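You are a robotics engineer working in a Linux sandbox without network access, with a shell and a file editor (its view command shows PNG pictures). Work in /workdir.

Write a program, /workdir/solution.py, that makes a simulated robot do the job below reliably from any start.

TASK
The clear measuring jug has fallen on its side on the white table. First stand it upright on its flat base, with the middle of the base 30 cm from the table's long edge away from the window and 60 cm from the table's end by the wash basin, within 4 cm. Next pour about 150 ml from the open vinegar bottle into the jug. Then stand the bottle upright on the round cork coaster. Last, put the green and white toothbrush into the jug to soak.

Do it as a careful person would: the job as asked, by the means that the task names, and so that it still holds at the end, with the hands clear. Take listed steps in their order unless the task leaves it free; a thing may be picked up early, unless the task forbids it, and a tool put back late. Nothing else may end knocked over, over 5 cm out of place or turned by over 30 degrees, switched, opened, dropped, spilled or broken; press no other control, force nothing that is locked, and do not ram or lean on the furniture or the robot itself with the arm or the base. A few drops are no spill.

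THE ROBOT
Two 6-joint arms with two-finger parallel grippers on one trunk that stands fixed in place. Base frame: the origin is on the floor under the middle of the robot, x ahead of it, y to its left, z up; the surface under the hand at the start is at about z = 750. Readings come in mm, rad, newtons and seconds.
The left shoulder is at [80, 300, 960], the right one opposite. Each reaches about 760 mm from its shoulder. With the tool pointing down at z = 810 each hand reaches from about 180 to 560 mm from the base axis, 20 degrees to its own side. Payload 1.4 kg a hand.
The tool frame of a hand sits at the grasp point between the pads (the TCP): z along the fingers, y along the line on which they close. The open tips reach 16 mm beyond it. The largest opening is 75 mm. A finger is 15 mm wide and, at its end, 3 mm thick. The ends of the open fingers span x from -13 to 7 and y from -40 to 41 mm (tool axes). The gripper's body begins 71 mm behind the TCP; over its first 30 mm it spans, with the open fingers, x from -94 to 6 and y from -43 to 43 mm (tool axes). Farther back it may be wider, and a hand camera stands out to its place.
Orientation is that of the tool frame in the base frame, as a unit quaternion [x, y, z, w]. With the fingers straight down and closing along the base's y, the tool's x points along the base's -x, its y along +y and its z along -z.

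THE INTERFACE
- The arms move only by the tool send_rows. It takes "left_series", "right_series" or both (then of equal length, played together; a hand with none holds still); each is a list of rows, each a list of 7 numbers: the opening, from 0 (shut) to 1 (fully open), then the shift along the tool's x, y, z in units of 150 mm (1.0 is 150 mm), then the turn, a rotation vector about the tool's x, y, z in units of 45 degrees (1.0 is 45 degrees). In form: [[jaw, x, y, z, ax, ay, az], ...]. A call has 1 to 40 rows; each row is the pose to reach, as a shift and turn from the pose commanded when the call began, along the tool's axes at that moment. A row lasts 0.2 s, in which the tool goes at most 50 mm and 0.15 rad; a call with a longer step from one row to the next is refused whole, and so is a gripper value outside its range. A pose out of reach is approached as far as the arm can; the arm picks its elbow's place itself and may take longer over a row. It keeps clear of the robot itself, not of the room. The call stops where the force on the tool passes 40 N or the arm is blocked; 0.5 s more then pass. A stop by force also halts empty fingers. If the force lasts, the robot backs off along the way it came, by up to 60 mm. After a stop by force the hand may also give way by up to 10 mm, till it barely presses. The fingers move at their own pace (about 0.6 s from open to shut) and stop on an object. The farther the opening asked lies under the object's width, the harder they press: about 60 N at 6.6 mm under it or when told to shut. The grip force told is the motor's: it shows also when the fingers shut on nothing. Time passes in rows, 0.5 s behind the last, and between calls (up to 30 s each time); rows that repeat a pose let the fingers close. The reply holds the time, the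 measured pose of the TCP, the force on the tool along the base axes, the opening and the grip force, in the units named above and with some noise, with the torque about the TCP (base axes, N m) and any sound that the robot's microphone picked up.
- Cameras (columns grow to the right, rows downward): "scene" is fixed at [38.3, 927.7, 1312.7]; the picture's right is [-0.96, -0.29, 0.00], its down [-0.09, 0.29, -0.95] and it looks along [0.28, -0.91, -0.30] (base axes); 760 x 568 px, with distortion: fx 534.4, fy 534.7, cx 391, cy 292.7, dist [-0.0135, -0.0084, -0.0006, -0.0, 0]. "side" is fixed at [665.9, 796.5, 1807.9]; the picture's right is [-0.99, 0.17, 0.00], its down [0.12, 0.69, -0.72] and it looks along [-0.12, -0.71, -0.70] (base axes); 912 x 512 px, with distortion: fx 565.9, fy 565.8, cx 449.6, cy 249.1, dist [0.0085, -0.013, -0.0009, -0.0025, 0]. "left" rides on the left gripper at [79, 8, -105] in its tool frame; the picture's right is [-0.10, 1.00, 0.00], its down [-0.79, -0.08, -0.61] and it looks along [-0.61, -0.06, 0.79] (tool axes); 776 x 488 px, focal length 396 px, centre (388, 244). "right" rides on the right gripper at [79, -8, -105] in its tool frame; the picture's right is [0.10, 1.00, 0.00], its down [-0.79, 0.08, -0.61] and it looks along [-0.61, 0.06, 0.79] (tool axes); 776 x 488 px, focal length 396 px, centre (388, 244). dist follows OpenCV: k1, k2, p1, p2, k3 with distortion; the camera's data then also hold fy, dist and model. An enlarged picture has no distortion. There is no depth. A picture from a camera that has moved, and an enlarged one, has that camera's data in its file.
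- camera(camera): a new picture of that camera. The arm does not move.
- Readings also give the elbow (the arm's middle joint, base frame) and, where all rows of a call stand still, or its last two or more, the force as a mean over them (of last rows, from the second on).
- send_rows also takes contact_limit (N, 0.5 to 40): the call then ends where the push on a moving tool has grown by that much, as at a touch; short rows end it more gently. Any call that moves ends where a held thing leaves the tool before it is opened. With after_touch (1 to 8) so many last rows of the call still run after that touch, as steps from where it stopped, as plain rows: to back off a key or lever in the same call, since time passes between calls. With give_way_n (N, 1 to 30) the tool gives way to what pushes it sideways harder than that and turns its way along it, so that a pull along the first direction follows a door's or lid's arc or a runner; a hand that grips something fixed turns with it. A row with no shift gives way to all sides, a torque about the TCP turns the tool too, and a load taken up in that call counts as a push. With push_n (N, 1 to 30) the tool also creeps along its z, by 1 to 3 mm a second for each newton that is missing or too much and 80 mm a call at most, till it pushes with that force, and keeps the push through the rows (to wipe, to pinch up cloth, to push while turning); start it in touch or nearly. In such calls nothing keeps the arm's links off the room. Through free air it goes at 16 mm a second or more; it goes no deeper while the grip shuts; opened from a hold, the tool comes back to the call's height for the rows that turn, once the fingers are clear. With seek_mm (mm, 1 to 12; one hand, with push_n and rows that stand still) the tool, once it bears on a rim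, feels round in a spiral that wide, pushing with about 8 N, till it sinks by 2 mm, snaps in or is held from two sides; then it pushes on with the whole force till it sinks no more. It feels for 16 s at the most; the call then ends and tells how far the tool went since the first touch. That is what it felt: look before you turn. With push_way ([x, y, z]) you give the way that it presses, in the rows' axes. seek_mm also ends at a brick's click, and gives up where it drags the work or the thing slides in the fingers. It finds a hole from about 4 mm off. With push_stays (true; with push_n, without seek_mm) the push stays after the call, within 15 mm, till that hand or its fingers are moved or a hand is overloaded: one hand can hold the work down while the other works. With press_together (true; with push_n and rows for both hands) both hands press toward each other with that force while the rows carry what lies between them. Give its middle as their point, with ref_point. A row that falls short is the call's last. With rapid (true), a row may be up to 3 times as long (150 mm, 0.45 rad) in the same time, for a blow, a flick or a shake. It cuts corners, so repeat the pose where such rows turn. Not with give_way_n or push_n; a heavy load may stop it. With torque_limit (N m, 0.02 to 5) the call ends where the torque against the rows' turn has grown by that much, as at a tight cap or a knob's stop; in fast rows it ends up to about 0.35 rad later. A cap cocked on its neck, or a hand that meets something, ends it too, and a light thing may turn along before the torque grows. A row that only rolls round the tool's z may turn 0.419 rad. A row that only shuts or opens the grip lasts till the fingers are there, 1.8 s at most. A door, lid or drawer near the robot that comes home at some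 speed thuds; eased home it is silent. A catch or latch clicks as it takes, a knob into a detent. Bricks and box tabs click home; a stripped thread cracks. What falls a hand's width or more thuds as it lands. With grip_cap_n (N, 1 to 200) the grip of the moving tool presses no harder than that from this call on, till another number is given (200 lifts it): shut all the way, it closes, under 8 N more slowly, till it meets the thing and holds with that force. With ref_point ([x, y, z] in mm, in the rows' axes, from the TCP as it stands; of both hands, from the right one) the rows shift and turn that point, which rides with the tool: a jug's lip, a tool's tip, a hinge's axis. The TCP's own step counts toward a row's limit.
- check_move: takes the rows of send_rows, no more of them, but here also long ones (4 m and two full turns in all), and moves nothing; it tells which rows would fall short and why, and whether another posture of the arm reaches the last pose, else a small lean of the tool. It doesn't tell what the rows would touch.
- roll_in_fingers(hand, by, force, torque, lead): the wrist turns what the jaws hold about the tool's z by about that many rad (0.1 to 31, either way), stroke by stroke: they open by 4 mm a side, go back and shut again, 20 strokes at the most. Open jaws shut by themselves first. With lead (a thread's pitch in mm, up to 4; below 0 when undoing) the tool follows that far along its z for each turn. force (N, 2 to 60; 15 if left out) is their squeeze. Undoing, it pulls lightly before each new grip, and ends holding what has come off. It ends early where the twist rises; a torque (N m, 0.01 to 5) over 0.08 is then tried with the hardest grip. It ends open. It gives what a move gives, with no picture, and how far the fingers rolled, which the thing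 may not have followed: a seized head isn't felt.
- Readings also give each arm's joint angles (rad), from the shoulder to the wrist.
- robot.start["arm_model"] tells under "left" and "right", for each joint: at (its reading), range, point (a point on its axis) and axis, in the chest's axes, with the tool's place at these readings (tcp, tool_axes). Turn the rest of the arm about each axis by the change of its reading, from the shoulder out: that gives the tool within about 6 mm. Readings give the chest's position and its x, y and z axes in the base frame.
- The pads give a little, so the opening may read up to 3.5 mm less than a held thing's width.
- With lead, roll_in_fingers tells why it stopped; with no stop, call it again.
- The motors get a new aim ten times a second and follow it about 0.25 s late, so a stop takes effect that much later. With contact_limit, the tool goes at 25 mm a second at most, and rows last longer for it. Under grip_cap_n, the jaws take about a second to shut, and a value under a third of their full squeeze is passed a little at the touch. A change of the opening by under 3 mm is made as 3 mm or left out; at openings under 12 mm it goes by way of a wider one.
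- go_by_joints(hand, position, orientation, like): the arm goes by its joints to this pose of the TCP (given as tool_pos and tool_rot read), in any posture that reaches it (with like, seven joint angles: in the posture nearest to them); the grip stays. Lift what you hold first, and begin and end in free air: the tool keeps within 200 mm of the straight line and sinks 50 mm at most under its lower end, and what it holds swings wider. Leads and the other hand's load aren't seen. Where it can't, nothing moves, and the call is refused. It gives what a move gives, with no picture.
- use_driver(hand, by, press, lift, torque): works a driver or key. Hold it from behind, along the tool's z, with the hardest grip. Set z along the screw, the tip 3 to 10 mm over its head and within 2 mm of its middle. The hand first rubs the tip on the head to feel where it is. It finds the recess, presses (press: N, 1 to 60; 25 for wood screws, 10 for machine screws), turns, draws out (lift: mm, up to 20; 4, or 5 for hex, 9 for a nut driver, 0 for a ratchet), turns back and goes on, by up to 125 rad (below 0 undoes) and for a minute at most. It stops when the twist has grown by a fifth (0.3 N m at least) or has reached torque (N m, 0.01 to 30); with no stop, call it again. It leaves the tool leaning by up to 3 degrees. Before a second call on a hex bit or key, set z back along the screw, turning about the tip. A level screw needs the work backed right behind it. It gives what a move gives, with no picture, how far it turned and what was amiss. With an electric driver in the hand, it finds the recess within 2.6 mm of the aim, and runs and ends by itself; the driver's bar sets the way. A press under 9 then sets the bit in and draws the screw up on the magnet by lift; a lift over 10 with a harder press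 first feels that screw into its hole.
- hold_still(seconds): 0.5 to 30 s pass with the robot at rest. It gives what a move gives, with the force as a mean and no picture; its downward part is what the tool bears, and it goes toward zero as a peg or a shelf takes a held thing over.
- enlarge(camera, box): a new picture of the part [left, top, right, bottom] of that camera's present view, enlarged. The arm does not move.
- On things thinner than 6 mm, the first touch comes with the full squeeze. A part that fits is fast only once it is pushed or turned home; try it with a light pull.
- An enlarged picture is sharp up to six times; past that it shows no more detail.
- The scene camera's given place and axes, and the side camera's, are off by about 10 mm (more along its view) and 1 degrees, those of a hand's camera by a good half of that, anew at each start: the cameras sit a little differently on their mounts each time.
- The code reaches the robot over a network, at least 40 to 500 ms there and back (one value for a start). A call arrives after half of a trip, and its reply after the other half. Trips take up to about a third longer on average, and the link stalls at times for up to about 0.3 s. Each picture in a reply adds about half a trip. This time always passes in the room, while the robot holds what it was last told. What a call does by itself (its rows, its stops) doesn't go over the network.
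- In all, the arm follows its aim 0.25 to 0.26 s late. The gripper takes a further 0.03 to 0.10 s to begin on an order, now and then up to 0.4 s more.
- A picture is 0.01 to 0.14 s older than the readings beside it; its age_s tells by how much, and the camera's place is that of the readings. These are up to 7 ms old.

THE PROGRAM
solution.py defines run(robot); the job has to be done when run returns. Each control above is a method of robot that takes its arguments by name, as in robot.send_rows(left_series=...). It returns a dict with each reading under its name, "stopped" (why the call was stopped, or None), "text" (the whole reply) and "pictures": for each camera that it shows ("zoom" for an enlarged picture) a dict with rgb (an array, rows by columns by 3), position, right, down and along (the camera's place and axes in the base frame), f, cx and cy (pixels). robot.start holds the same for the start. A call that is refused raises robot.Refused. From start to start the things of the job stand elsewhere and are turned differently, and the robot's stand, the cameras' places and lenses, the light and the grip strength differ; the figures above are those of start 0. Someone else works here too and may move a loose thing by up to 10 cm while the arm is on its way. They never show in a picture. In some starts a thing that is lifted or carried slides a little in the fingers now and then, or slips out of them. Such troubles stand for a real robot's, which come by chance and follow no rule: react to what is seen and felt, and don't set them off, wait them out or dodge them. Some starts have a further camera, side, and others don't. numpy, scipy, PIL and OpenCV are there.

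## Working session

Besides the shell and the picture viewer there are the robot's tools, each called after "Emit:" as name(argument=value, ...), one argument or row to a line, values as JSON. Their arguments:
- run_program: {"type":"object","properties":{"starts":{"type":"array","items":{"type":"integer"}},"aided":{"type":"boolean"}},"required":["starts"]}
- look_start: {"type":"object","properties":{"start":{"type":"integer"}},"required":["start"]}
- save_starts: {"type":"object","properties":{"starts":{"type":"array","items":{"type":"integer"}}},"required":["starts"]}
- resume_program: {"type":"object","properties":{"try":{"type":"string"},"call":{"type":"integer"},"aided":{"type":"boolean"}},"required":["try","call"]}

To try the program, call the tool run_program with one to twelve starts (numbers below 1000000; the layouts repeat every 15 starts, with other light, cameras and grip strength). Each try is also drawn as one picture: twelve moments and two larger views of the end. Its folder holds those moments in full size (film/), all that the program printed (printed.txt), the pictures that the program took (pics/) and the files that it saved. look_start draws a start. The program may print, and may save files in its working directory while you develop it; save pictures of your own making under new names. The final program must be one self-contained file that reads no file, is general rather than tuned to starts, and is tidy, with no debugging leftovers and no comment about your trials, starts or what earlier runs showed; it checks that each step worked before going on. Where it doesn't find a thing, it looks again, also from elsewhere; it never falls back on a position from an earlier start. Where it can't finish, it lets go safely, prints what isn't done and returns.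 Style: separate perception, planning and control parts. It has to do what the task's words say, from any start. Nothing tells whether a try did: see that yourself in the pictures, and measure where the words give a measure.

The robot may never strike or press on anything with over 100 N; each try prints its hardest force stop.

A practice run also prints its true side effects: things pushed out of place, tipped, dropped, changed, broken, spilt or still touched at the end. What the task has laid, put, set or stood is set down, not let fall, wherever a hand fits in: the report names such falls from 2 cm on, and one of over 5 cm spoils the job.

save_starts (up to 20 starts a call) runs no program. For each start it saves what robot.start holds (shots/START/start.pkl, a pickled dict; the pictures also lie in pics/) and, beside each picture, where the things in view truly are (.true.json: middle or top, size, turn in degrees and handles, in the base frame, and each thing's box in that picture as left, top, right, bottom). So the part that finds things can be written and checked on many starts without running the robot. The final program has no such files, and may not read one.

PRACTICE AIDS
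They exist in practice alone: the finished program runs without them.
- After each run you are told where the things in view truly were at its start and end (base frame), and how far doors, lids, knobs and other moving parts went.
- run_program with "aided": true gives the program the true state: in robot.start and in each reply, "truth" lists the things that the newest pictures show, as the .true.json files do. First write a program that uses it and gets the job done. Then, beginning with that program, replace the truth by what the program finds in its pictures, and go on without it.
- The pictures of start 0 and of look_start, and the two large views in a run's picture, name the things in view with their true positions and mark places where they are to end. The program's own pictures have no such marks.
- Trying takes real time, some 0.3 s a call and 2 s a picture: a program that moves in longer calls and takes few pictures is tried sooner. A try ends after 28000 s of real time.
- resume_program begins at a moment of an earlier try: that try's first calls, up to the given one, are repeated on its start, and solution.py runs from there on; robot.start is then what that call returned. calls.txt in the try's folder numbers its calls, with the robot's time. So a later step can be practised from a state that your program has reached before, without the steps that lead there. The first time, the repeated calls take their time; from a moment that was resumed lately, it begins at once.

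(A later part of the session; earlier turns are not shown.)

```bash
cd /workdir && sed -n 1,270p src/e_job.py
```

```text
# ======================================================================================
# Skills: looking, taking and setting down, each checked by the cameras
# ======================================================================================

FINDERS = {"jug": find_jug, "bottle": find_bottle, "coaster": find_coaster, "sprayer": find_sprayer, "brush": find_brush}
OUTLINES = {"jug": jug_outline, "bottle": bottle_outline, "brush": brush_outline, "coaster": coaster_outline}
MIDDLES = {"jug": (0, 0, 72), "bottle": (0, 0, 110), "brush": (-30, 0, 0), "coaster": (0, 0, 0)}
SEARCH_PLACES = [(x, y, TABLE_Z) for y in (-120, 160, -380, 420) for x in (320, 520)]


class Skills:
    def __init__(self, robot):
        self.calibration, self.scene = make_calibration(robot.start), Scene()
        self.arms = {side: Arm(robot, side, self.calibration) for side in SIDES}
        self.eyes = Eyes(robot, self.arms, self.calibration, self.scene)
        self.fresh = []                           # views taken since a hand last came near a thing
        self.origins = {}                         # where each thing was taken from
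        self.doubts = collections.Counter()       # how often a close look has missed each thing

    # ---- moving about ----

    def other(self, arm):
        return self.arms[SIDES[1 - SIDES.index(arm.side)]]

    def holder(self, name):
        return next((arm for arm in self.arms.values() if arm.holds == name), None)

    def space(self, arm, without=(), opening=None, extra=(), alone=False):
        """The arm's free space. With an opening: for its bare hand. Alone: as if the other arm were parked."""
        other = self.other(arm)
        if other.holds:
            self.scene[other.holds] = other.pose @ other.held
        clouds = self.scene.clouds(without=(arm.holds, "coaster", *without)) + list(extra)
        clouds += [self.scene.ceiling(name, self.scene.sought[name]) for name in self.scene.lost_tall() if not opening]
        load = apply(arm.held, Scene.SHAPES[arm.holds].points(14.0)) if arm.holds and not opening else None
        return Space(arm, other, PARKED if alone else other.q, clouds, self.scene.limits(),
                     opening or max(arm.opening, arm.grip * MAX_OPENING), load)

    def go(self, arm, postures, speed=1.0):
        """Take the arm to the first of the postures that it has a way to. Returns its index, or None."""
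        space = self.space(arm)
        level = arm.holds in ("bottle", "jug") and tilt_of(arm.pose @ arm.held) < 0.5
        for margin in (28.0, 16.0):
            for k, q in enumerate(postures):
                path = space.route(arm.q, q, arm.held[:3, 2] if level else None, margin, tries=300)
                if path is not None:
                    arm.travel(path, speed * (1 if margin > 20 else 0.6))
                    return k
        return None

    def reach(self, arm, tools, speed=1.0):
        """Go to the first of the tool poses that there is a way to, with the other arm out of the way."""
        self.park(self.other(arm))
        k = self.go(arm, arm.kinematics.inverse(np.array(tools))[0], speed) if len(tools) else None
        if k is None:
            raise Trouble(f"the {arm.side} arm finds no free way")
        return k

    def park(self, arm):
        if not arm.holds and np.abs(arm.q - PARKED).max() > 0.15:
            arm.grip = 1.0
            self.go(arm, [PARKED, PARKED + [0, -0.2, -0.2, 0, 0, 0]])

    def rise(self, arm, height, speed=0.5):
        way = way_up(self.space(arm, opening=None if arm.holds else max(arm.opening, 1.0)), arm.pose, height)
        if len(way) > 1:
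            arm.run(way, speed)

    def withdraw(self, arm, back=60.0):
        """Leave the things as the hand came: an empty one backs off, and then it goes up over them."""
        hand = hand_spheres(arm.side, arm.opening)
        lowest = (apply(arm.pose, hand[:, :3])[:, 2] - hand[:, 3]).min() - TABLE_Z
        if arm.holds:
            lowest = min(lowest, apply(arm.pose @ arm.held, Scene.SHAPES[arm.holds].points(20))[:, 2].min() - TABLE_Z)
        elif lowest < Bottle.HEIGHT:
            space, way = self.space(arm, opening=max(arm.opening, 1.0)), backed(arm.pose, np.linspace(0, back, 7))
            q, slack = arm.kinematics.inverse(way)
            gaps = space.clearance(q, low=100)
            way = way[np.cumprod((slack >= min(0.02, slack[0])) & (gaps > min(10, gaps[0]) - 6)) > 0]
            if len(way) > 1:
                arm.run(way, 0.3)
        tallest = max([Scene.SHAPES[name].HEIGHT for name in self.scene.lost_tall()], default=100)
        if lowest < tallest + 15:
            self.rise(arm, tallest + 25 - lowest)

    # ---- looking ----

    def view_from(self, arm, points, eye, roam=50.0, extra=()):
        """Look at the points from about the eye. Returns the view, or None if the arm cannot get there."""
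        arm.grip = 1.0
        postures = viewing_postures(self.space(arm, extra=extra), self.calibration.mount(arm.side), arm.q, points, eye, roam)
        if self.go(arm, postures[:12:4]) is None:
            return None
        arm.rest()
        return self.eyes.look(arm)

    def side_view(self, arm, points, tools, away=290.0, high=130.0):
        """A view by the other hand, from where it is out of the way of this arm's coming tool poses."""
        helper, middle = self.other(arm), points.mean(0)
        swept = skin(*arm_spheres(arm.kinematics, hand_spheres(arm.side, MAX_OPENING), arm.kinematics.inverse(tools)[0]))
        toward = unit((helper.kinematics.base - middle) * [1, 1, 0])
        return self.view_from(helper, points, middle + away * toward + high * UP, extra=[swept])

    def views_of(self, place):
        """New views of a place on the table from several sides, one after the other, by the free arms."""
        place = np.r_[place[:2], TABLE_Z + 40]
        points = place + np.vstack([circle(90, -40, 8), circle(50, 110, 4)])
        arms = sorted((a for a in self.arms.values() if not a.holds), key=lambda a: np.linalg.norm(a.kinematics.base - place))
        for arm in arms:
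            self.park(self.other(arm))
            toward = unit((arm.kinematics.base - place) * [1, 1, 0])
            for angle, away in ((0.8, 190), (-0.8, 190), (0, 60)):
                eye = place + about(2, angle) @ toward * away + 340 * UP
                view = self.view_from(arm, points, eye, extra=[self.scene.ceiling("bottle", place) - 20 * UP])
                if view is not None:
                    self.fresh = self.fresh[-7:] + [view]
                    yield view

    def find(self, name, views, near=None):
        """Look for a thing in these views, and note it in the scene if it is there."""
        scene, area = self.scene, self.scene.area(near)
        views = views if near is None else viewing(views, np.r_[near[:2], TABLE_Z + 40], 80)
        if len(views) > 1:
            if name == "brush" and scene["jug"] is not None and is_upright(scene["jug"]):
                scene[name] = find_dipped_brush(views, scene["jug"])
            if name in scene.sought:
                scene[name] = FINDERS[name](views, area)
        if name not in scene.sought: print("  found", name, np.round(scene[name][:3, 3]), len(views), name in OUTLINES and round(confidence(views, OUTLINES[name], scene[name]), 2))  # DEBUG
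        return name not in scene.sought

    def locate(self, name):
        """Find a thing: first round the place where it was, then anywhere."""
        near = self.scene.sought[name]
        if near is not None and (self.find(name, self.fresh, near) or
                                 any(self.find(name, self.fresh, near) for _ in self.views_of(near))):
            return
        self.scene.lose(name)
        for place in np.array(SEARCH_PLACES):
            if any(self.find(name, self.fresh, place) for _ in itertools.islice(self.views_of(place), 2)):
                return
        raise Trouble(f"the {name} is nowhere to be seen")

    def recheck(self, name, views):
        """Fit the pose of a thing on the table to close views; Lost if it is not about where it was."""
        T, outline = self.scene[name], OUTLINES[name]
        spread = [0, 0, 0, 4, 4, 2] if name == "bottle" else [0, 0, 0.04, 4, 4, 0]
        found = fit_outline(views, outline, T, spread, MIDDLES[name], (3, 2, 1.4, 1, 0.7, 0, 0), trust=0.012)
        support, seen = agreement(views, outline, found)
        print("  recheck", name, np.round(found[:3, 3] - T[:3, 3], 1), round(support, 2), round(seen, 2))  # DEBUG
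        if seen < 0.2:
            return
        if support < 0.27 * 0.8 ** self.doubts[name] or distance(found, T) > 20:
            self.doubts[name] += 1
            self.scene.lose(name)
            raise Lost(f"the {name} is no longer where it was")
        self.scene[name] = slide_to_grip(views, found) if name == "brush" else found

    def check_hold(self, arm, views):
        """Fit the held thing's pose in the hand, where it may have slid; Lost if the hand does not hold it."""
        name, outline, tool = arm.holds, OUTLINES[arm.holds], arm.pose
        least, most = HANDLING[name].held
        if least <= arm.opening <= most:
            for slack in (1, 4):
                found = fit_outline(views, outline, tool @ arm.held, slack * np.array([0.03, 0.06, 0.03, 4, 2, 4]),
                                    inverse(arm.held)[:3, 3], axes=tool[:3, :3], trust=0.02)
                support, seen = agreement(views, outline, found)
                change = inverse(tool) @ found @ inverse(arm.held); print("  hold", name, np.round(change[:3, 3], 1), np.round(np.degrees(turn_of(change)), 1), round(support, 2), round(seen, 2), arm.opening)  # DEBUG
                if support > 0.3:
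                    arm.held = inverse(tool) @ found if seen > 0.36 else arm.held
                    return
            if arm.opening > 2:
                return
        self.open_hand(arm, tool @ arm.held)
        self.scene.lose(name)
        raise Lost(f"the {name} is not in the hand")

    # ---- taking and setting down ----

    def choose(self, name, plan):
        """The arm with the best options for taking a thing, and those options."""
        loose = (name,) if self.scene.brush_in_jug() else (name, "brush")
        plans = [(arm, plan(self.space(arm, loose, HANDLING[name].opening, alone=True), self.scene)) for arm in self.arms.values()]
        print("  plans", name, [round(o[0][0], 2) if o else None for _, o in plans])  # DEBUG
        return max(plans, key=lambda choice: choice[1][0][0] if choice[1] else -1)

    def take(self, name, arm, options):
        """Grasp a thing by the first option that the arm has a way to, and lift it."""
        if not options:
            raise Trouble(f"no hand can take the {name} as it lies")
        handling, thing = HANDLING[name], self.scene[name]
        arm.grip, self.fresh, self.origins[name] = handling.opening / MAX_OPENING, [], thing[:3, 3]
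        grasp = options[self.reach(arm, [backed(thing @ grasp, handling.standoffs[:1])[0] for _, grasp in options])][1]
        for standoff in handling.standoffs:
            arm.move_to(backed(thing @ grasp, [standoff])[0], within=3.0)
            view = self.eyes.look(arm)
            self.recheck(name, [view])
            thing = view.as_felt(self.scene[name])
        arm.move_to(thing @ grasp, speed=0.2, within=2.0)
        arm.set_grip(0, rows=6)
        arm.holds, arm.held = name, inverse(grasp)
        if handling.held[0] <= arm.opening <= handling.held[1]:
            arm.bear(handling.mass + (self.scene.vinegar / 1000 if name == "jug" else 0))
            self.rise(arm, handling.lift, 0.3)
            arm.learn()
        self.check_hold(arm, [self.eyes.look(arm, tie=False)])
        return arm

    def open_hand(self, arm, T):
        """Let go of the held thing, which is then at T."""
        self.scene[arm.holds], opening = T, HANDLING[arm.holds].opening
        arm.holds, arm.held = None, None
        if arm.load:
            arm.bear(0.0)
        arm.set_grip(opening, rows=5)

    def watch_held(self, arm, goal, also=()):
        """Views of the held thing over its goal, by the other hand from the side and by its own camera."""
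        tool = goal @ inverse(arm.held)
        points = np.vstack([apply(arm.pose @ arm.held, Scene.SHAPES[arm.holds].points(70)), *also])
        side = self.side_view(arm, points, np.concatenate([backed(tool, (0, 45, 90)), raised(tool, (60, 120))]))
        return [self.eyes.look(arm, tie=False)] + ([side] if side else [])

    def set_down(self, arm, goals, liking=1.0, onto=None):
        """Carry the held thing over the best goal that the arm has a way to, lower it there and let go."""
        name, handling = arm.holds, HANDLING[arm.holds]
        options = plan_set_down(self.space(arm, ("brush",), handling.opening, alone=True), name, goals, inverse(arm.held), liking)
        goal = options[self.reach(arm, [raised(goal @ inverse(arm.held), [50])[0] for _, goal in options], 0.6)][1]
        arm.move_to(raised(goal @ inverse(arm.held), [35])[0], within=6.0)
        views = self.watch_held(arm, goal, [apply(self.scene[onto], circle(50, 0, 12))] if onto else [])
        self.check_hold(arm, views)
        if onto:
            self.recheck(onto, views)
            goal[:2, 3] = self.scene[onto][:2, 3]
        arm.move_to(raised(goal @ inverse(arm.held), [10])[0], speed=0.3, within=3.0)
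        arm.slide(raised(goal @ inverse(arm.held), [-3])[0], speed=0.08)
        print("  down", np.round((arm.pose @ arm.held - goal)[:3, 3], 1), np.degrees(tilt_of(arm.pose @ arm.held)).round(1))  # DEBUG
        self.leave(arm, goal)

    def leave(self, arm, T):
        """Let go and draw the hand away; the thing then has to be seen again to count as there."""
        name, self.fresh = arm.holds, []
        self.open_hand(arm, T)
        arm.slide(backed(arm.pose, HANDLING[name].standoffs[1:])[0], speed=0.25)
        self.withdraw(arm, 30.0)
        self.scene.doubt(name)

    def put_aside(self, arm):
        self.set_down(arm, *resting_goals(self.scene, arm.holds, self.origins[arm.holds]))

    def lower(self, arm):
        """Take the held thing straight down until something bears it, and let go."""
        lowest = apply(arm.pose @ arm.held, Scene.SHAPES[arm.holds].points(20))[:, 2].min()
        arm.follow(between(arm.pose, shift((TABLE_Z - lowest) * UP) @ arm.pose, 12), 0.15)
        self.leave(arm, arm.pose @ arm.held)


# ======================================================================================
# The job
# ======================================================================================

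# postures for the first look round; together they show each part of the table from several sides
SURVEY = {"left": [(-0.67, -0.35, 1.79, 1.31, 1.46, 1.77), (-0.60, -0.18, 1.75, 1.39, 1.02, 1.90),
                   (-0.95, -0.36, 1.85, 1.40, 1.10, 1.64), (0.89, -0.11, 1.52, 1.34, 1.62, -0.55),
                   (1.08, -0.14, 1.57, 1.05, 1.98, -1.89), (0.73, -0.36, 1.80, 1.40, 2.32, -1.87),
                   (0.24, -0.19, 1.86, 1.18, 2.44, -1.29), (0.35, -0.11, 1.43, 1.38, 1.77, -0.59)],
          "right": [(0.03, -0.34, 1.73, 1.38, 1.37, 1.29), (-0.30, -0.31, 1.71, 1.40, 1.13, 1.79),
                    (0.46, -0.31, 1.97, 0.71, 0.81, 1.81), (0.41, -0.23, 1.70, 1.40, 2.34, -0.58),
                    (-0.08, -0.51, 1.98, 1.18, 2.03, -1.41), (0.81, 0.00, 1.29, 1.38, 1.90, -1.90),
                    (0.89, -0.17, 1.52, 1.35, 2.19, -1.79)]}
EDGE_PLACES = [(250, 560), (480, 600), (230, 200), (230, -100)]
```

```bash
cd /workdir && sed -n 270,500p src/e_job.py; cat src/f_run.py dev/harness.py dev/r_dry.py dev/r_full.py; cat src/b_vinegar.py
```

```text
EDGE_PLACES = [(250, 560), (480, 600), (230, 200), (230, -100)]


class Job(Skills):
    """The steps of the task. Whatever does not hold is done next, so a step that has come undone is done again."""

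    def __init__(self, robot):
        super().__init__(robot)
        self.robot = robot
        self.poured = self.brush_turned = self.confirmed = False
        self.setbacks = 0                     # since a step was last done

    def leave_start(self):
        """Draw the shut hands back and up, clear of whatever stands near them."""
        for arm in self.arms.values():
            arm.set_grip(0, rows=3)
            arm.slide(shift([-40, 0, 12]) @ arm.pose, 0.5)
            arm.slide(shift([0, 0, 105]) @ arm.pose, 0.6)
            arm.grip = 1.0
            arm.travel(np.linspace(arm.q, PARKED, 20))

    def survey(self):
        """Look round with both hands, calibrate on these pictures, and find the table's corner and the things."""
        calibration, scene, views = self.calibration, self.scene, []
        if not calibration.views:
            self.leave_start()
        for side, arm in self.arms.items():
            own = [self.eyes.look(arm, tie=False) for q in SURVEY[side] if self.go(arm, [np.array(q)]) is not None]
            self.park(arm)
            tips = find_fingertips(own) if len(own) > 3 else None
            if tips is not None:
                calibration.fingertips[side] = own[0], tips
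            views += own
        calibration.register((60, 15))
        more = (view for place in EDGE_PLACES for view in itertools.islice(self.views_of(np.array(place)), 2))
        while (corner := find_table_corner(views)) is None:
            views.append(next(more, None))
            if views[-1] is None:
                raise Trouble("the table's edges are not to be made out")
        scene.corner = corner
        for name in FINDERS:
            self.find(name, views)
        if "sprayer" in scene.sought:
            with contextlib.suppress(Trouble):
                self.locate("sprayer")
            scene.sought.pop("sprayer", None)

    def stand_jug(self):
        arm = self.holder("jug") or self.take("jug", *self.choose("jug", plan_jug))
        self.scene.lose("brush")
        self.set_down(arm, *jug_goals(self.scene))

    def take_bottle(self):
        return self.holder("bottle") or self.take("bottle", *self.choose(
            "bottle", lambda space, scene: plan_bottle(space, scene, not self.poured)))

    def pour(self):
        """Tip the bottle over the jug while the other hand's camera watches the jug and the level in it."""
        arm, scene = self.take_bottle(), self.scene
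        helper, jug = self.other(arm), scene["jug"]
        options = plan_pour(self.space(arm, opening=2 * Bottle.RADIUS, alone=True), scene, inverse(arm.held))
        pour = options[self.reach(arm, [p.poses(jug, [0])[0] @ inverse(arm.held) for _, p in options], 0.6)][1]
        arm.learn()

        def tip(degrees, speed):
            now = np.degrees(tilt_of(arm.pose @ arm.held))
            arm.run(pour.poses(jug, np.linspace(now, degrees, 16)) @ inverse(arm.held), speed)
            arm.learn()

        foot = apply(jug, lathe([0, 30], [52, 54], 30))
        shown = np.vstack([foot, apply(jug, circle(60, Jug.HEIGHT, 5)), apply(pour.poses(jug, [40])[0], np.outer([120, 180, 230], UP))])
        view = self.side_view(arm, shown, pour.poses(jug, np.arange(0, 101, 10)) @ inverse(arm.held), 290.0, 100.0)
        if view is None or view.sees(foot).mean() < 0.7:
            raise Trouble("there is no place from which to watch the pour")
        self.recheck("jug", [view])
        if not scene.jug_in_place():
            return
        try:
            jug = scene["jug"]
            tip(40, 0.4)
            view = self.eyes.look(helper, tie=False)
            self.recheck("jug", [view])
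            self.check_hold(arm, [view])
            tip(Dose.FIRST, 0.3)
            self.dose(arm, tip, lambda: self.eyes.enlarge(view, apply(jug, lathe([0, 45], [55, 55], 20))))
        finally:
            if arm.holds:
                tip(0, 0.5)

    def dose(self, arm, tip, picture):
        """Pour in small steps; stop, let the level settle, and top up if it is short."""
        scene = self.scene
        gauge = Gauge(picture(), scene["jug"])

        def level():
            amount = gauge.read(picture())
            if amount is None:
                scene.lose("jug")
                raise Lost("the jug has gone from under the bottle")
            return amount

        scene.vinegar = scene.vinegar and (gauge.amount(gauge.before, 0.4) or scene.vinegar)
        dose = Dose(scene.vinegar)
        print("  gauge", round(gauge.support, 2), gauge.floor, gauge.before.max().round(2), apply(inverse(gauge.jug), [picture().position]).round())  # DEBUG
        level()
        while scene.vinegar < AMOUNT_ML - 12 and dose.tilt <= Dose.LAST:
            dose.restart(scene.vinegar)
            while not dose.complete:
                began = arm.reply["time_s"]
                dose.advance()
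                tip(dose.tilt, 0.2)
                reading = level()
                dose.note(reading, arm.reply["time_s"] - began)
                scene.vinegar = dose.amount
                print("%.1f:%.0f/%.0f/%.1fs" % (dose.tilt, reading, dose.pending, arm.reply["time_s"] - began), end=" ")  # DEBUG
            tip(dose.tilt - 12, 0.5)
            arm.wait(2.0)
            scene.vinegar = level() or dose.amount
            print("\n  settled", round(scene.vinegar), level(), "load %.2f" % arm.load)  # DEBUG
        self.poured = True

    def put_bottle(self):
        self.set_down(self.take_bottle(), coaster_goals(self.scene), onto="coaster")

    def turn_brush(self):
        """Lay the brush down anew, so that a hand can take it by its end."""
        self.brush_turned, opening = True, HANDLING["brush"].opening
        arm = self.take("brush", *self.choose("brush", plan_brush_move))
        goals, liking = resting_goals(self.scene, "brush", self.origins["brush"])
        handy = [rate_brush_grasps(self.space(a, ("brush",), opening, alone=True), self.scene, goals) for a in self.arms.values()]
        self.set_down(arm, goals, np.minimum(liking, np.max(handy, axis=(0, 2))))

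    def soak_brush(self):
        arm, scene = self.holder("brush"), self.scene
        if arm is None:
            arm, options = self.choose("brush", plan_brush)
            if not options or options[0][0] < 0.3 and not self.brush_turned:
                return self.turn_brush()
            self.take("brush", arm, options)
        options = plan_dip(self.space(arm, opening=HANDLING["brush"].opening, alone=True), scene, inverse(arm.held))
        over = shift((Jug.HEIGHT + 25) * UP)
        goal = options[self.reach(arm, [over @ goal @ inverse(arm.held) for _, goal in options], 0.7)][1]
        views, before = self.watch_held(arm, goal, [apply(scene["jug"], Jug.points(90))]), scene["jug"]
        self.check_hold(arm, views)
        self.recheck("jug", views)
        if scene.jug_in_place():
            goal = shift((scene["jug"] - before)[:3, 3]) @ goal
            arm.move_to(over @ goal @ inverse(arm.held), speed=0.3, within=3.0)
            arm.move_to(goal @ inverse(arm.held), speed=0.3, within=3.0)
            self.leave(arm, goal)
            scene.doubt("jug")

    def undone(self):
        """The steps that do not hold, in their order: the thing to take, how to do it, and what is amiss."""
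        scene = self.scene
        steps = [(scene.corner is not None and scene.jug_in_place(), "jug", self.stand_jug, "the jug is not in its place"),
                 (self.poured, None, self.pour, "the vinegar is not poured"),
                 (scene.bottle_on_coaster(), "bottle", self.put_bottle, "the bottle is not on the coaster"),
                 (scene.brush_in_jug(), "brush", self.soak_brush, "the toothbrush is not in the jug")]
        return [(name or "bottle", do, amiss) for holds, name, do, amiss in steps
                if not holds or name in scene.sought or name and self.holder(name)]

    def advance(self):
        """Do what is needed next. False once the whole job has been seen to hold."""
        scene = self.scene
        if scene.corner is None:
            self.survey()
        for name in ("jug", "bottle", "coaster", "brush"):
            if name in scene.sought and (name != "brush" or name in self.origins or self.undone()[0][0] == name):
                self.locate(name)
        if not self.undone():
            if self.confirmed:
                return False
            scene.doubt("jug", "bottle", "coaster", "brush")
            self.confirmed = True
            return True
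        name, do, _ = self.undone()[0]
        busy = [arm for arm in self.arms.values() if arm.holds and (arm.holds != name or self.setbacks > 1)]
        self.confirmed = False
        self.put_aside(busy[0]) if busy else do()
        self.setbacks = 0
        return True

    def recover(self, trouble):
        """Feel and see what the hands still hold, and take them away from the things."""
        for arm in self.arms.values():
            if arm.holds:
                with contextlib.suppress(Lost):
                    self.check_hold(arm, [self.eyes.look(arm, tie=False)])
            self.withdraw(arm)
        self.fresh = []
        if not isinstance(trouble, Lost):
            self.setbacks += 1
            self.scene.doubt(*(name for name in OUTLINES if not self.holder(name)))

    def work(self):
        troubles, last = collections.Counter(), None
        for _ in range(40):
            try:
                if last:
                    self.recover(last)
                last = None
                if not self.advance():
                    return
            except (Trouble, self.robot.Refused) as trouble:
                print("Trouble:", trouble)
                last = trouble
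                troubles[str(trouble)] += 1
                if troubles[str(trouble)] > 4 or sum(troubles.values()) > 14:
                    return

    def finish(self):
        """Leave nothing in the hands, take them clear of the table, and tell what is not done."""
        for arm in self.arms.values():
            for step in (self.put_aside, self.put_aside, self.lower):
                with contextlib.suppress(Trouble, self.robot.Refused):
                    if arm.holds:
                        step(arm)
        for arm in self.arms.values():
            with contextlib.suppress(Trouble, self.robot.Refused):
                self.withdraw(arm)
                self.park(arm)
        for _, _, amiss in self.undone():
            print("Not done:", amiss)
        if self.poured and abs(self.scene.vinegar - AMOUNT_ML) > 25:
            print("Not done: the amount of vinegar is off")
        print(f"The jug holds about {self.scene.vinegar:.0f} ml.")


def run(robot):
    job = Job(robot)
    try:
        job.work()
    finally:
        job.finish()
# ---- development harness ----
import pickle, os, resource, time, traceback
class _Counting:
    def __init__(s, robot, n=0): s.r, s.n, s.start, s.Refused, s.t = robot, n, robot.start, robot.Refused, 0
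    def __getattr__(s, k):
        f = getattr(s.r, k)
        def call(**kw):
            out = f(**kw); s.n += 1; s.t = out.get("time_s", s.t)
            if out.get("sound"): print("  SOUND", s.n, out["sound"])
            if out.get("truth"): _TRUTH[s.n] = out["truth"]
            return out
        return call
class _P(pickle.Pickler):
    def persistent_id(s, o):
        if isinstance(o, type) and globals().get(o.__name__) is o and o.__module__ == Job.__module__: return o.__name__
        if isinstance(o, _Counting): return "robot"
def _load(path, robot=None):
    u = pickle.Unpickler(open(path, "rb")); u.persistent_load = lambda k: robot if k == "robot" else globals()[k]
    return u.load()
def _save(o, path):
    with open(path, "wb") as f: _P(f).dump(o)
def _checkpoint(job, name):
    r = job.eyes.robot; _save((job, r.n), f"cp_{r.n}.pkl")
    print(f"== {name}: call {r.n}, t {r.t:.0f}, cpu {time.process_time():.0f}, mem {resource.getrusage(0).ru_maxrss >> 10}", flush=True)
_SENDS, _TRUTH = [], {}
def _patch():
    send, mask = Arm.send, Eyes.mask
    def logged(s, commands, **kw):
        q0, c0 = s.reading, s.kinematics.inverse(s.command)[0]; out = send(s, commands, **kw)
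        _SENDS.append((s.robot.n, s.side, s.load, q0, c0, s.kinematics.inverse(commands)[0], s.reading, out, s.reply[s.side + "_contact_force"], s.reply[s.side + "_moment"], s.opening)); return out
    Arm.send = logged
    def masked(s, view):
        mask(s, view); os.makedirs("views", exist_ok=True)
        _save((view, dict(s.scene.poses), {k: (a.pose, a.held, a.holds) for k, a in s.arms.items()}), f"views/{s.robot.n:04d}.pkl")
    Eyes.mask = masked
    def wrap(name):
        f = getattr(Job, name)
        def g(s, *a, **k):
            _checkpoint(s, name)
            if name in _STOP: raise SystemExit
            return f(s, *a, **k)
        setattr(Job, name, g)
    for name in ("stand_jug", "pour", "put_bottle", "soak_brush", "finish"): wrap(name)
_STOP = []
def _start(robot, path=None):
    _patch(); r = _Counting(robot)
    if path is None: return Job(r)
    job, r.n = _load(path, r)
    return job
def _run(job):
    try:
        job.work(); job.finish()
    except SystemExit: pass
    except Exception: print(traceback.format_exc()[-900:])
    finally: _save(_SENDS, "sends.pkl"); _save(_TRUTH, "truth.pkl")
def run(robot):
    job = _start(robot)
    def dry(s, arm, tip, picture):
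        g = Gauge(picture(), s.scene["jug"]); print("  gauge", round(g.support, 2), g.floor, g.before.max().round(2), apply(inverse(g.jug), [picture().position]).round(), g.read(picture()))
        s.poured = True
    Job.dose = dry
    _run(job)
def run(robot):
    _run(_start(robot))
class Gauge:
    """Reads how much vinegar the jug holds, from enlarged pictures of a camera that stands still beside it."""
    HEIGHTS = np.arange(-1, 45, 0.25)
    RINGS = [ring(Jug.radius(h) - Jug.WALL, h, 72) for h in HEIGHTS]
    DRIFT = 20                                # pixels by which the resting arm may creep

    def __init__(self, view, jug):
        self.jug = fit_outline([view.whole, view], jug_body, jug, [0, 0, 0, 3, 3, 1.5], (0, 0, 0), (2, 1.4, 1, 0.7, 0, 0))
        self.support = agreement([view], jug_body, self.jug)[0]
        beside = np.ones_like(view.mask)
        view.hide(apply(inverse(view.pose) @ self.jug, lathe([0, 60], [54, 58], 10)), 0.0, beside)
        self.centre, self.first, self.before = view.centre, self.detail(view) * (1 - beside), self.profile(view)
        self.floor = self.HEIGHTS[(self.before - 0.03 * (self.HEIGHTS - 2) ** 2).argmax()]

    @staticmethod
    def detail(view):
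        return np.tanh((blur(view.grey, 1.2) - blur(view.grey, 4.0)) / 0.04) * view.mask

    def profile(self, view):
        """How well the picture shows a ring round the inner wall at each height."""
        return edge_support(view, lambda eye, n: self.RINGS, self.jug[None])[0].reshape(len(self.RINGS), -1).mean(1)

    def read(self, view):
        """The amount in ml; 0 while the level has not risen, None if the jug has gone from its place."""
        inner = np.s_[self.DRIFT:-self.DRIFT]
        match = cv2.matchTemplate(self.detail(view), self.first[inner, inner], cv2.TM_CCORR)
        view.centre = self.centre + np.array(np.unravel_index(match.argmax(), match.shape))[::-1] - self.DRIFT
        if agreement([view], jug_body, self.jug)[0] < 0.4 * self.support:
            return None
        return self.amount(self.profile(view) - self.before, 0.15)

    def amount(self, profile, least):
        profile = np.where(self.HEIGHTS > self.floor + 1.5, profile, 0)
        if profile.max() < least:
            return 0.0
        top = np.maximum(profile - 0.6 * profile.max(), 0) * (np.abs(self.HEIGHTS - self.HEIGHTS[profile.argmax()]) < 3)
        depth = top @ self.HEIGHTS / top.sum() - self.floor
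        return np.pi * (Jug.radius(Jug.FLOOR + depth / 2) - Jug.WALL) ** 2 * depth / 1000
```

```bash
cd /workdir && cat src/a_geometry.py; cat dev/t3.py; cat dev/off.py; ls runs; ls runs/015*/ | head -60
```

```text
"""Stand the measuring jug up, pour vinegar into it, put the bottle on the coaster, soak the toothbrush.

Lengths are in mm, angles in rad, poses are 4 x 4 matrices in the base frame.
The parts are: geometry and shapes, perception, planning, control, and the job itself.
"""
import collections
import contextlib
import itertools

import cv2
import numpy as np
from scipy.optimize import least_squares
from scipy.spatial import cKDTree
from scipy.spatial.transform import Rotation

# ======================================================================================
# Geometry and shapes
# ======================================================================================

TABLE_Z = 750.0
UP = np.array([0.0, 0.0, 1.0])
SIDES = ("left", "right")
JOINTS = [0, 1, 3, 4, 5, 6]          # the third of the seven readings is a fixed joint
MAX_OPENING = 75.0
FROM_LONG_EDGE, FROM_END, AMOUNT_ML = 300.0, 600.0, 150.0


def unit(v):
    v = np.asarray(v, float)
    return v / (np.linalg.norm(v, axis=-1, keepdims=True) + 1e-12)


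def turn(vector):
    """Rotation matrices of rotation vectors."""
    vector = np.asarray(vector, float)
    return Rotation.from_rotvec(vector.reshape(-1, 3)).as_matrix().reshape(vector.shape + (3,))


def turn_of(matrix):
    """Rotation vectors of rotation matrices or poses."""
    return Rotation.from_matrix(matrix[..., :3, :3].reshape(-1, 3, 3)).as_rotvec().reshape(matrix.shape[:-2] + (3,))


def about(axis, angle):
    """Rotation matrices about the x (0), y (1) or z (2) axis."""
    angle = np.asarray(angle, float)
    i, j = (axis + 1) % 3, (axis + 2) % 3
    R = np.zeros(angle.shape + (3, 3))
    R[..., axis, axis] = 1
    R[..., i, i] = R[..., j, j] = np.cos(angle)
    R[..., j, i] = np.sin(angle)
    R[..., i, j] = -np.sin(angle)
    return R


def pose(R=np.eye(3), p=(0, 0, 0)):
    R, p = np.asarray(R, float), np.asarray(p, float)
    T = np.zeros(np.broadcast_shapes(R.shape[:-2], p.shape[:-1]) + (4, 4))
    T[..., :3, :3], T[..., :3, 3], T[..., 3, 3] = R, p, 1
    return T


def shift(p):
    return pose(p=p)


def inverse(T):
    R = np.swapaxes(T[..., :3, :3], -1, -2)
    return pose(R, -(R @ T[..., :3, 3:])[..., 0])


def apply(T, points):
    """Points (..., n, 3) moved by poses (..., 4, 4)."""
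    return np.asarray(points, float) @ np.swapaxes(T[..., :3, :3], -1, -2) + T[..., None, :3, 3]


def tool_axes(z, y):
    """The tool's orientation with the fingers along z, closing along y."""
    z, y = np.broadcast_arrays(unit(z), unit(y))
    return np.stack([np.cross(y, z), y, z], -1)


def heading(angle):
    angle = np.asarray(angle, float)
    return np.stack([np.cos(angle), np.sin(angle), np.zeros_like(angle)], -1)


def between(A, B, count):
    """Poses on the straight way from A to B, both included."""
    s = np.linspace(0, 1, count)[:, None]
    R = A[:3, :3] @ turn(s * turn_of(inverse(A) @ B))
    return pose(R, A[:3, 3] + s * (B[:3, 3] - A[:3, 3]))


def tilt_of(T):
    return np.arccos(np.clip(T[..., 2, 2], -1, 1))


def is_upright(T):
    return tilt_of(T) < 0.3


def distance(A, B):
    return np.linalg.norm(A[..., :3, 3] - B[..., :3, 3], axis=-1)


def circle(radius, z, count=24):
    return heading(np.linspace(0, 2 * np.pi, count, endpoint=False)) * radius + [0, 0, z]


def lathe(heights, radii, step):
    """Points about one step apart on a surface of revolution."""
    levels = np.linspace(heights[0], heights[-1], int((heights[-1] - heights[0]) / step) + 2)
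    rings = [(np.interp(z, heights, radii), z) for z in levels]
    return np.vstack([circle(r, z, max(4, int(2 * np.pi * r / step) + 1)) for r, z in rings])


class Jug:
    """Frame: origin in the middle of the base, z toward the mouth, x toward the handle."""
    HEIGHT, BASE_RADIUS, RIM_RADIUS, WALL, FLOOR, SPOUT = 145.0, 50.0, 60.0, 1.8, 3.0, 12.0
    TAPER = (RIM_RADIUS - BASE_RADIUS) / HEIGHT
    HANDLE = np.array([[58, 0, 129], [78, 0, 130], [91, 0, 126], [96, 0, 112], [93, 0, 70], [90, 0, 28.0]])
    HANDLE_HALF = np.array([4.5, 9.0, 4.5])

    @classmethod
    def radius(cls, z):
        return cls.BASE_RADIUS + cls.TAPER * z

    @classmethod
    def points(cls, step=8.0):
        body = lathe([0, cls.HEIGHT], [cls.BASE_RADIUS, cls.RIM_RADIUS], step)
        bar = np.vstack([np.linspace(a, b, int(np.linalg.norm(b - a) / step) + 2)
                         for a, b in zip(cls.HANDLE[:-1], cls.HANDLE[1:])])
        side = [0, cls.HANDLE_HALF[1], 0]
        return np.vstack([body, bar + side, bar - side, [[-cls.RIM_RADIUS - cls.SPOUT, 0, cls.HEIGHT]]])


class Bottle:
    """Frame: origin in the middle of the base, z toward the mouth."""
    HEIGHTS, RADII = [0, 130, 143, 180, 200, 233], [33, 33, 31, 18, 15, 15]
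    HEIGHT, RADIUS, RING_Z, RING_RADIUS, LIP_RADIUS, LABEL = 233.0, 32.7, 214.0, 16.0, 13.0, (16.0, 123.0)

    @classmethod
    def points(cls, step=8.0):
        return lathe(cls.HEIGHTS, cls.RADII, step)


class Brush:
    """Frame: origin in the middle of its length on the line of its handle, x toward the head."""
    HALF, GREEN, AXIS_Z = 95.0, (-67.0, -3.0), 5.0
    STATIONS, RADII = [-95, -70, -5, 15, 55, 68, 95], [5, 7, 6, 4, 3.5, 6, 6]

    @classmethod
    def points(cls, step=8.0):
        return lathe([-cls.HALF, cls.HALF], [5, 5], step)[:, [2, 0, 1]]


class Sprayer:
    """Frame: origin in the middle of the base, the nozzle toward -x."""
    HEIGHT = 275.0
    GREEN = np.array([[-51, 0, 260], [-49, 0, 248], [-42, 0, 225], [-38, 0, 208], [2, 0, 212], [2, 0, 202.0]])

    @classmethod
    def points(cls, step=8.0):
        body = lathe([0, 125, 190], [47, 47, 24], step) * [1, 0.7, 1]
        head = np.array(list(itertools.product(np.arange(-60, 54, step), (-14, 14), np.arange(196, 276, step))))
        return np.vstack([body, head])


class Coaster:
    """Frame: origin in the middle of its underside."""
    RADIUS, HEIGHT = 50.0, 6.0

    @classmethod
    def points(cls, step=8.0):
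        return lathe([cls.HEIGHT - 1, cls.HEIGHT], [cls.RADIUS, cls.RADIUS], step)


class Kinematics:
    """One arm: a yaw, three pitch joints, a wrist yaw and a roll."""

    def __init__(self, model, chest):
        q = np.array(model["at"])[JOINTS]
        point, axis = np.array(model["point"])[JOINTS] + chest, np.array(model["axis"])[JOINTS]
        self.low, self.high = np.array(model["range"])[JOINTS].T
        self.sign = np.sign(axis[0, 2])
        self.base = np.array([point[0, 0], point[0, 1], point[1, 2]])
        forearm = point[3] - point[2]
        wrist = point[4] + axis[4] * ((point[5] - point[4]) @ axis[4])
        self.bend = np.arctan2(np.hypot(*forearm[:2]), forearm[2]) - q[1] - q[2]
        self.links = [np.linalg.norm(v) for v in (point[1] - self.base, point[2] - point[1], forearm, wrist - point[3])]
        self.tip = np.array(model["tool_axes"]) @ (np.array(model["tcp"]) + chest - wrist)

    def chain(self, q):
        """The shoulder, elbow, forearm's end and wrist (..., 4, 3), the wrist link's axes, and the tool's pose."""
        q = np.asarray(q, float)
        yaw, pitch = self.sign * q[..., 0], q[..., 1] + q[..., 2] + q[..., 3]
        slope = np.stack([np.full_like(yaw, np.pi / 2), q[..., 1], q[..., 1] + q[..., 2] + self.bend, pitch], -1)
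        steps = np.sin(slope)[..., None] * heading(yaw)[..., None, :] + np.cos(slope)[..., None] * UP
        points = self.base + np.cumsum(steps * np.array(self.links)[:, None], axis=-2)
        link = about(2, yaw) @ about(1, pitch)
        R = link @ about(0, self.sign * (q[..., 4] - np.pi / 2)) @ about(2, self.sign * q[..., 5])
        return points, link, pose(R, points[..., 3, :] + R @ self.tip)

    def forward(self, q):
        return self.chain(q)[2]

    def inverse(self, T):
        """Joint angles for tool poses, and how far they stay from any limit (below 0: out of reach)."""
        shoulder, upper, fore, last = self.links
        wrist = T[..., :3, 3] - T[..., :3, :3] @ self.tip - self.base
        yaw = np.arctan2(wrist[..., 1], wrist[..., 0])
        R = about(2, -yaw) @ T[..., :3, :3]
        pitch = np.mod(np.arctan2(R[..., 0, 2], R[..., 2, 2]) + np.pi / 2, 2 * np.pi) - np.pi / 2
        out = np.hypot(wrist[..., 0], wrist[..., 1]) - shoulder - last * np.sin(pitch)
        high = wrist[..., 2] - last * np.cos(pitch)
        elbow = np.arccos(np.clip((out ** 2 + high ** 2 - upper ** 2 - fore ** 2) / (2 * upper * fore), -1, 1))
        lift = np.arctan2(out, high) - np.arctan2(fore * np.sin(elbow), upper + fore * np.cos(elbow))
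        q = np.stack([self.sign * yaw, lift, elbow - self.bend, pitch - lift - elbow + self.bend,
                      np.pi / 2 - self.sign * np.arcsin(np.clip(R[..., 1, 2], -1, 1)),
                      self.sign * np.arctan2(R[..., 1, 0], R[..., 1, 1])], -1)
        return q, self.slack(q)

    def slack(self, q):
        return np.minimum(np.minimum(q - self.low, self.high - q).min(-1), q[..., 2] + self.bend - 0.3)


exec(open('/workdir/dev/off.py').read())
st=pickle.load(open('/workdir/shots/0/start.pkl','rb')); cal=make_calibration(st)
arms={s:types.SimpleNamespace(side=s,kinematics=cal.kinematics[s],q=PARKED) for s in SIDES}
def mkscene(T):
    sc=Scene(); tx,ty,_=T['white table']['top']; sc.corner=shift([tx-520,ty+740,750])
    up=lambda n,z:pose(about(2,np.radians(T[n]['yaw'])),T[n]['centre'][:2]+[z])
    sc['jug']=true_jug(T['measuring jug']); sc['bottle']=up('vinegar bottle',750); sc['coaster']=up('coaster',750); sc['brush']=up('old toothbrush',755); sc['sprayer']=up('spray bottle',750)
    return sc
def sp(sc,s,name,load=None): return Space(arms[s],arms['left' if s=='right' else 'right'],PARKED,sc.clouds(without=(name,'brush','coaster')),sc.limits(),HANDLING[name].opening,load)
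deg=lambda a:int(np.round(np.degrees(a)))
if __name__=='__main__':
  print(len(jug_grasps()),len(bottle_grasps()))
  for s in range(15):
    sc=mkscene(layout(s)); t=time.time(); out=[]
    o={a:plan_jug(sp(sc,a,'jug'),sc) for a in SIDES}; a=max(o,key=lambda a:o[a][0][0] if o[a] else -1); r,g=o[a][0]; goal=plan_set_down(sp(sc,a,'jug'),'jug',*jug_goals(sc)[:1],g,jug_goals(sc)[1])[0][1]
    out.append(f"jug {a[0]} {r:.2f} at {deg(np.arctan2(g[1,3],g[0,3]))} sl {deg(np.arccos(-g[2,2]))} yaw {deg(np.arctan2(goal[1,0],goal[0,0]))}")
    sc['jug']=goal; S=sp(sc,'left','bottle'); o=plan_bottle(S,sc,True)
    if o:
        r,g=o[0]; w=sc['bottle']@g; p=plan_pour(S,sc,g)[0]; c=plan_set_down(S,'bottle',coaster_goals(sc),g)[0]; cw=c[1]@g
        out.append(f"bot {r:.2f} h{g[2,3]:.0f} dip {deg(np.arcsin(-g[2,2]))} {'dn' if g[2,0]<0 else 'up'} az {deg(np.arctan2(w[1,2],w[0,2]))} pour {p[0]:.2f} way {deg(p[1].way)} spin {deg(p[1].spin+np.arctan2(g[1,2],g[0,2]))} z {p[1].heights[14]-145:.0f} set {c[0]:.2f} az {deg(np.arctan2(cw[1,2],cw[0,2]))}")
    else: out.append('bot none')
    sc['bottle']=coaster_goals(sc)[0]
    o={a:plan_brush(sp(sc,a,'brush'),sc) for a in SIDES}
    out.append('brush '+' '.join(f"{a[0]} {o[a][0][0]:.2f} {deg(np.arcsin(o[a][0][1][0,2]))}" for a in o if o[a]))
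    print(s,' | '.join(out),round(time.time()-t))
import sys,json,glob,pickle,types,time; sys.path.insert(0,'/workdir/dev')
src=''.join(open(f).read() for f in sorted(glob.glob('/workdir/src/[a-e]_*.py')))
exec(compile(src,'sol','exec'),globals())
np.set_printoptions(precision=2,suppress=True,linewidth=200)
def layout(s):
    T={}
    for f in glob.glob(f'/workdir/shots/{s}/pics/*.true.json'):
        for t in json.load(open(f))['things']: T[t['name']]=t
    return T
def true_jug(t):
    c=np.array(t['centre'],float); h=np.array(t['handles'][0],float)-c
    tilt=np.radians(t['tilt']); yaw=np.radians(t['yaw'])
    if t['tilt']<20: return pose(about(2,yaw),c-14.5*heading(yaw)-72.5*UP)
    a=heading(yaw-np.pi/2)*np.sin(tilt)+UP*np.cos(tilt); x=unit(h-a*(h@a))
    return pose(np.c_[x,np.cross(a,x),a],c-14.5*x-72.5*a)
def true_spray(t):
    b=lathe([0,130,200,235],[1,1,.35,.35],8) if 0 else None
    body=lathe([0,130,200,235],[45,45,16,16],6)*[1,.65,1]
    head=np.array(list(itertools.product(np.arange(-60,45,8),(-12,12),np.arange(200,272,8))))
    return apply(pose(about(2,np.radians(t['yaw'])),[t['centre'][0],t['centre'][1],750]),np.vstack([body+[8,0,0],head+[4,0,0]]))
def plot(x,ys,lo,hi,title='',size=(380,170),grid=10):
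    im=np.full((size[1],size[0],3),255,np.uint8); X=lambda x_:(np.asarray(x_)-x[0])/(x[-1]-x[0])*(size[0]-1); Y=lambda y:(hi-np.asarray(y))/(hi-lo)*(size[1]-1)
    for g in np.arange(np.ceil(x[0]/grid)*grid,x[-1],grid): cv2.line(im,(int(X(g)),0),(int(X(g)),size[1]),(220,220,220))
    for g in (0,0.5): cv2.line(im,(0,int(Y(g))),(size[0],int(Y(g))),(220,220,220))
    for y,c in zip(ys,[(255,0,0),(0,0,255),(0,0,0),(0,160,0)]): cv2.polylines(im,[np.int32(np.c_[X(x),Y(y)])],False,c,1,cv2.LINE_AA)
    cv2.putText(im,title,(size[0]-200,16),0,0.5,(0,0,0)); cv2.rectangle(im,(0,0),(size[0]-1,size[1]-1),0); return im
def sheet(tiles,cols,path='/workdir/view/a.png'):
    tiles=list(tiles)+[np.zeros_like(tiles[0])]*(-len(tiles)%cols); cv2.imwrite(path,np.vstack([np.hstack(tiles[i:i+cols]) for i in range(0,len(tiles),cols)]))
002_start5
003_start2
004_start11
005_start2
006_start4
007_start0
007_start1
007_start10
007_start14
007_start3
007_start6
008_start2
009_start11
009_start2
009_start4
010_start11
011_start11
012_start11
013_start11
014_start11
015_start0
015_start1
015_start10
015_start2
016_start0
017_start0
018_start0
019_start0
020_start0
021_start0
022_start0
023_start0
024_start0
runs/015_start0/:
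calls.txt
cp_125.pkl
cp_139.pkl
cp_165.pkl
cp_241.pkl
cp_269.pkl
cp_272.pkl
cp_56.pkl
cp_93.pkl
film
film.png
pics
printed.txt
sends.pkl
solution.py
truth.pkl
views

runs/015_start1/:
calls.txt
cp_149.pkl
cp_185.pkl
cp_213.pkl
cp_232.pkl
cp_293.pkl
cp_56.pkl
cp_93.pkl
film
film.png
pics
printed.txt
sends.pkl
solution.py
truth.pkl
views

runs/015_start10/:
calls.txt
cp_410.pkl
cp_56.pkl
cp_93.pkl
film
film.png
pics
printed.txt
sends.pkl
solution.py
truth.pkl
views

runs/015_start2/:
calls.txt
cp_120.pkl
cp_154.pkl
cp_199.pkl
cp_56.pkl
cp_94.pkl
film
film.png
```

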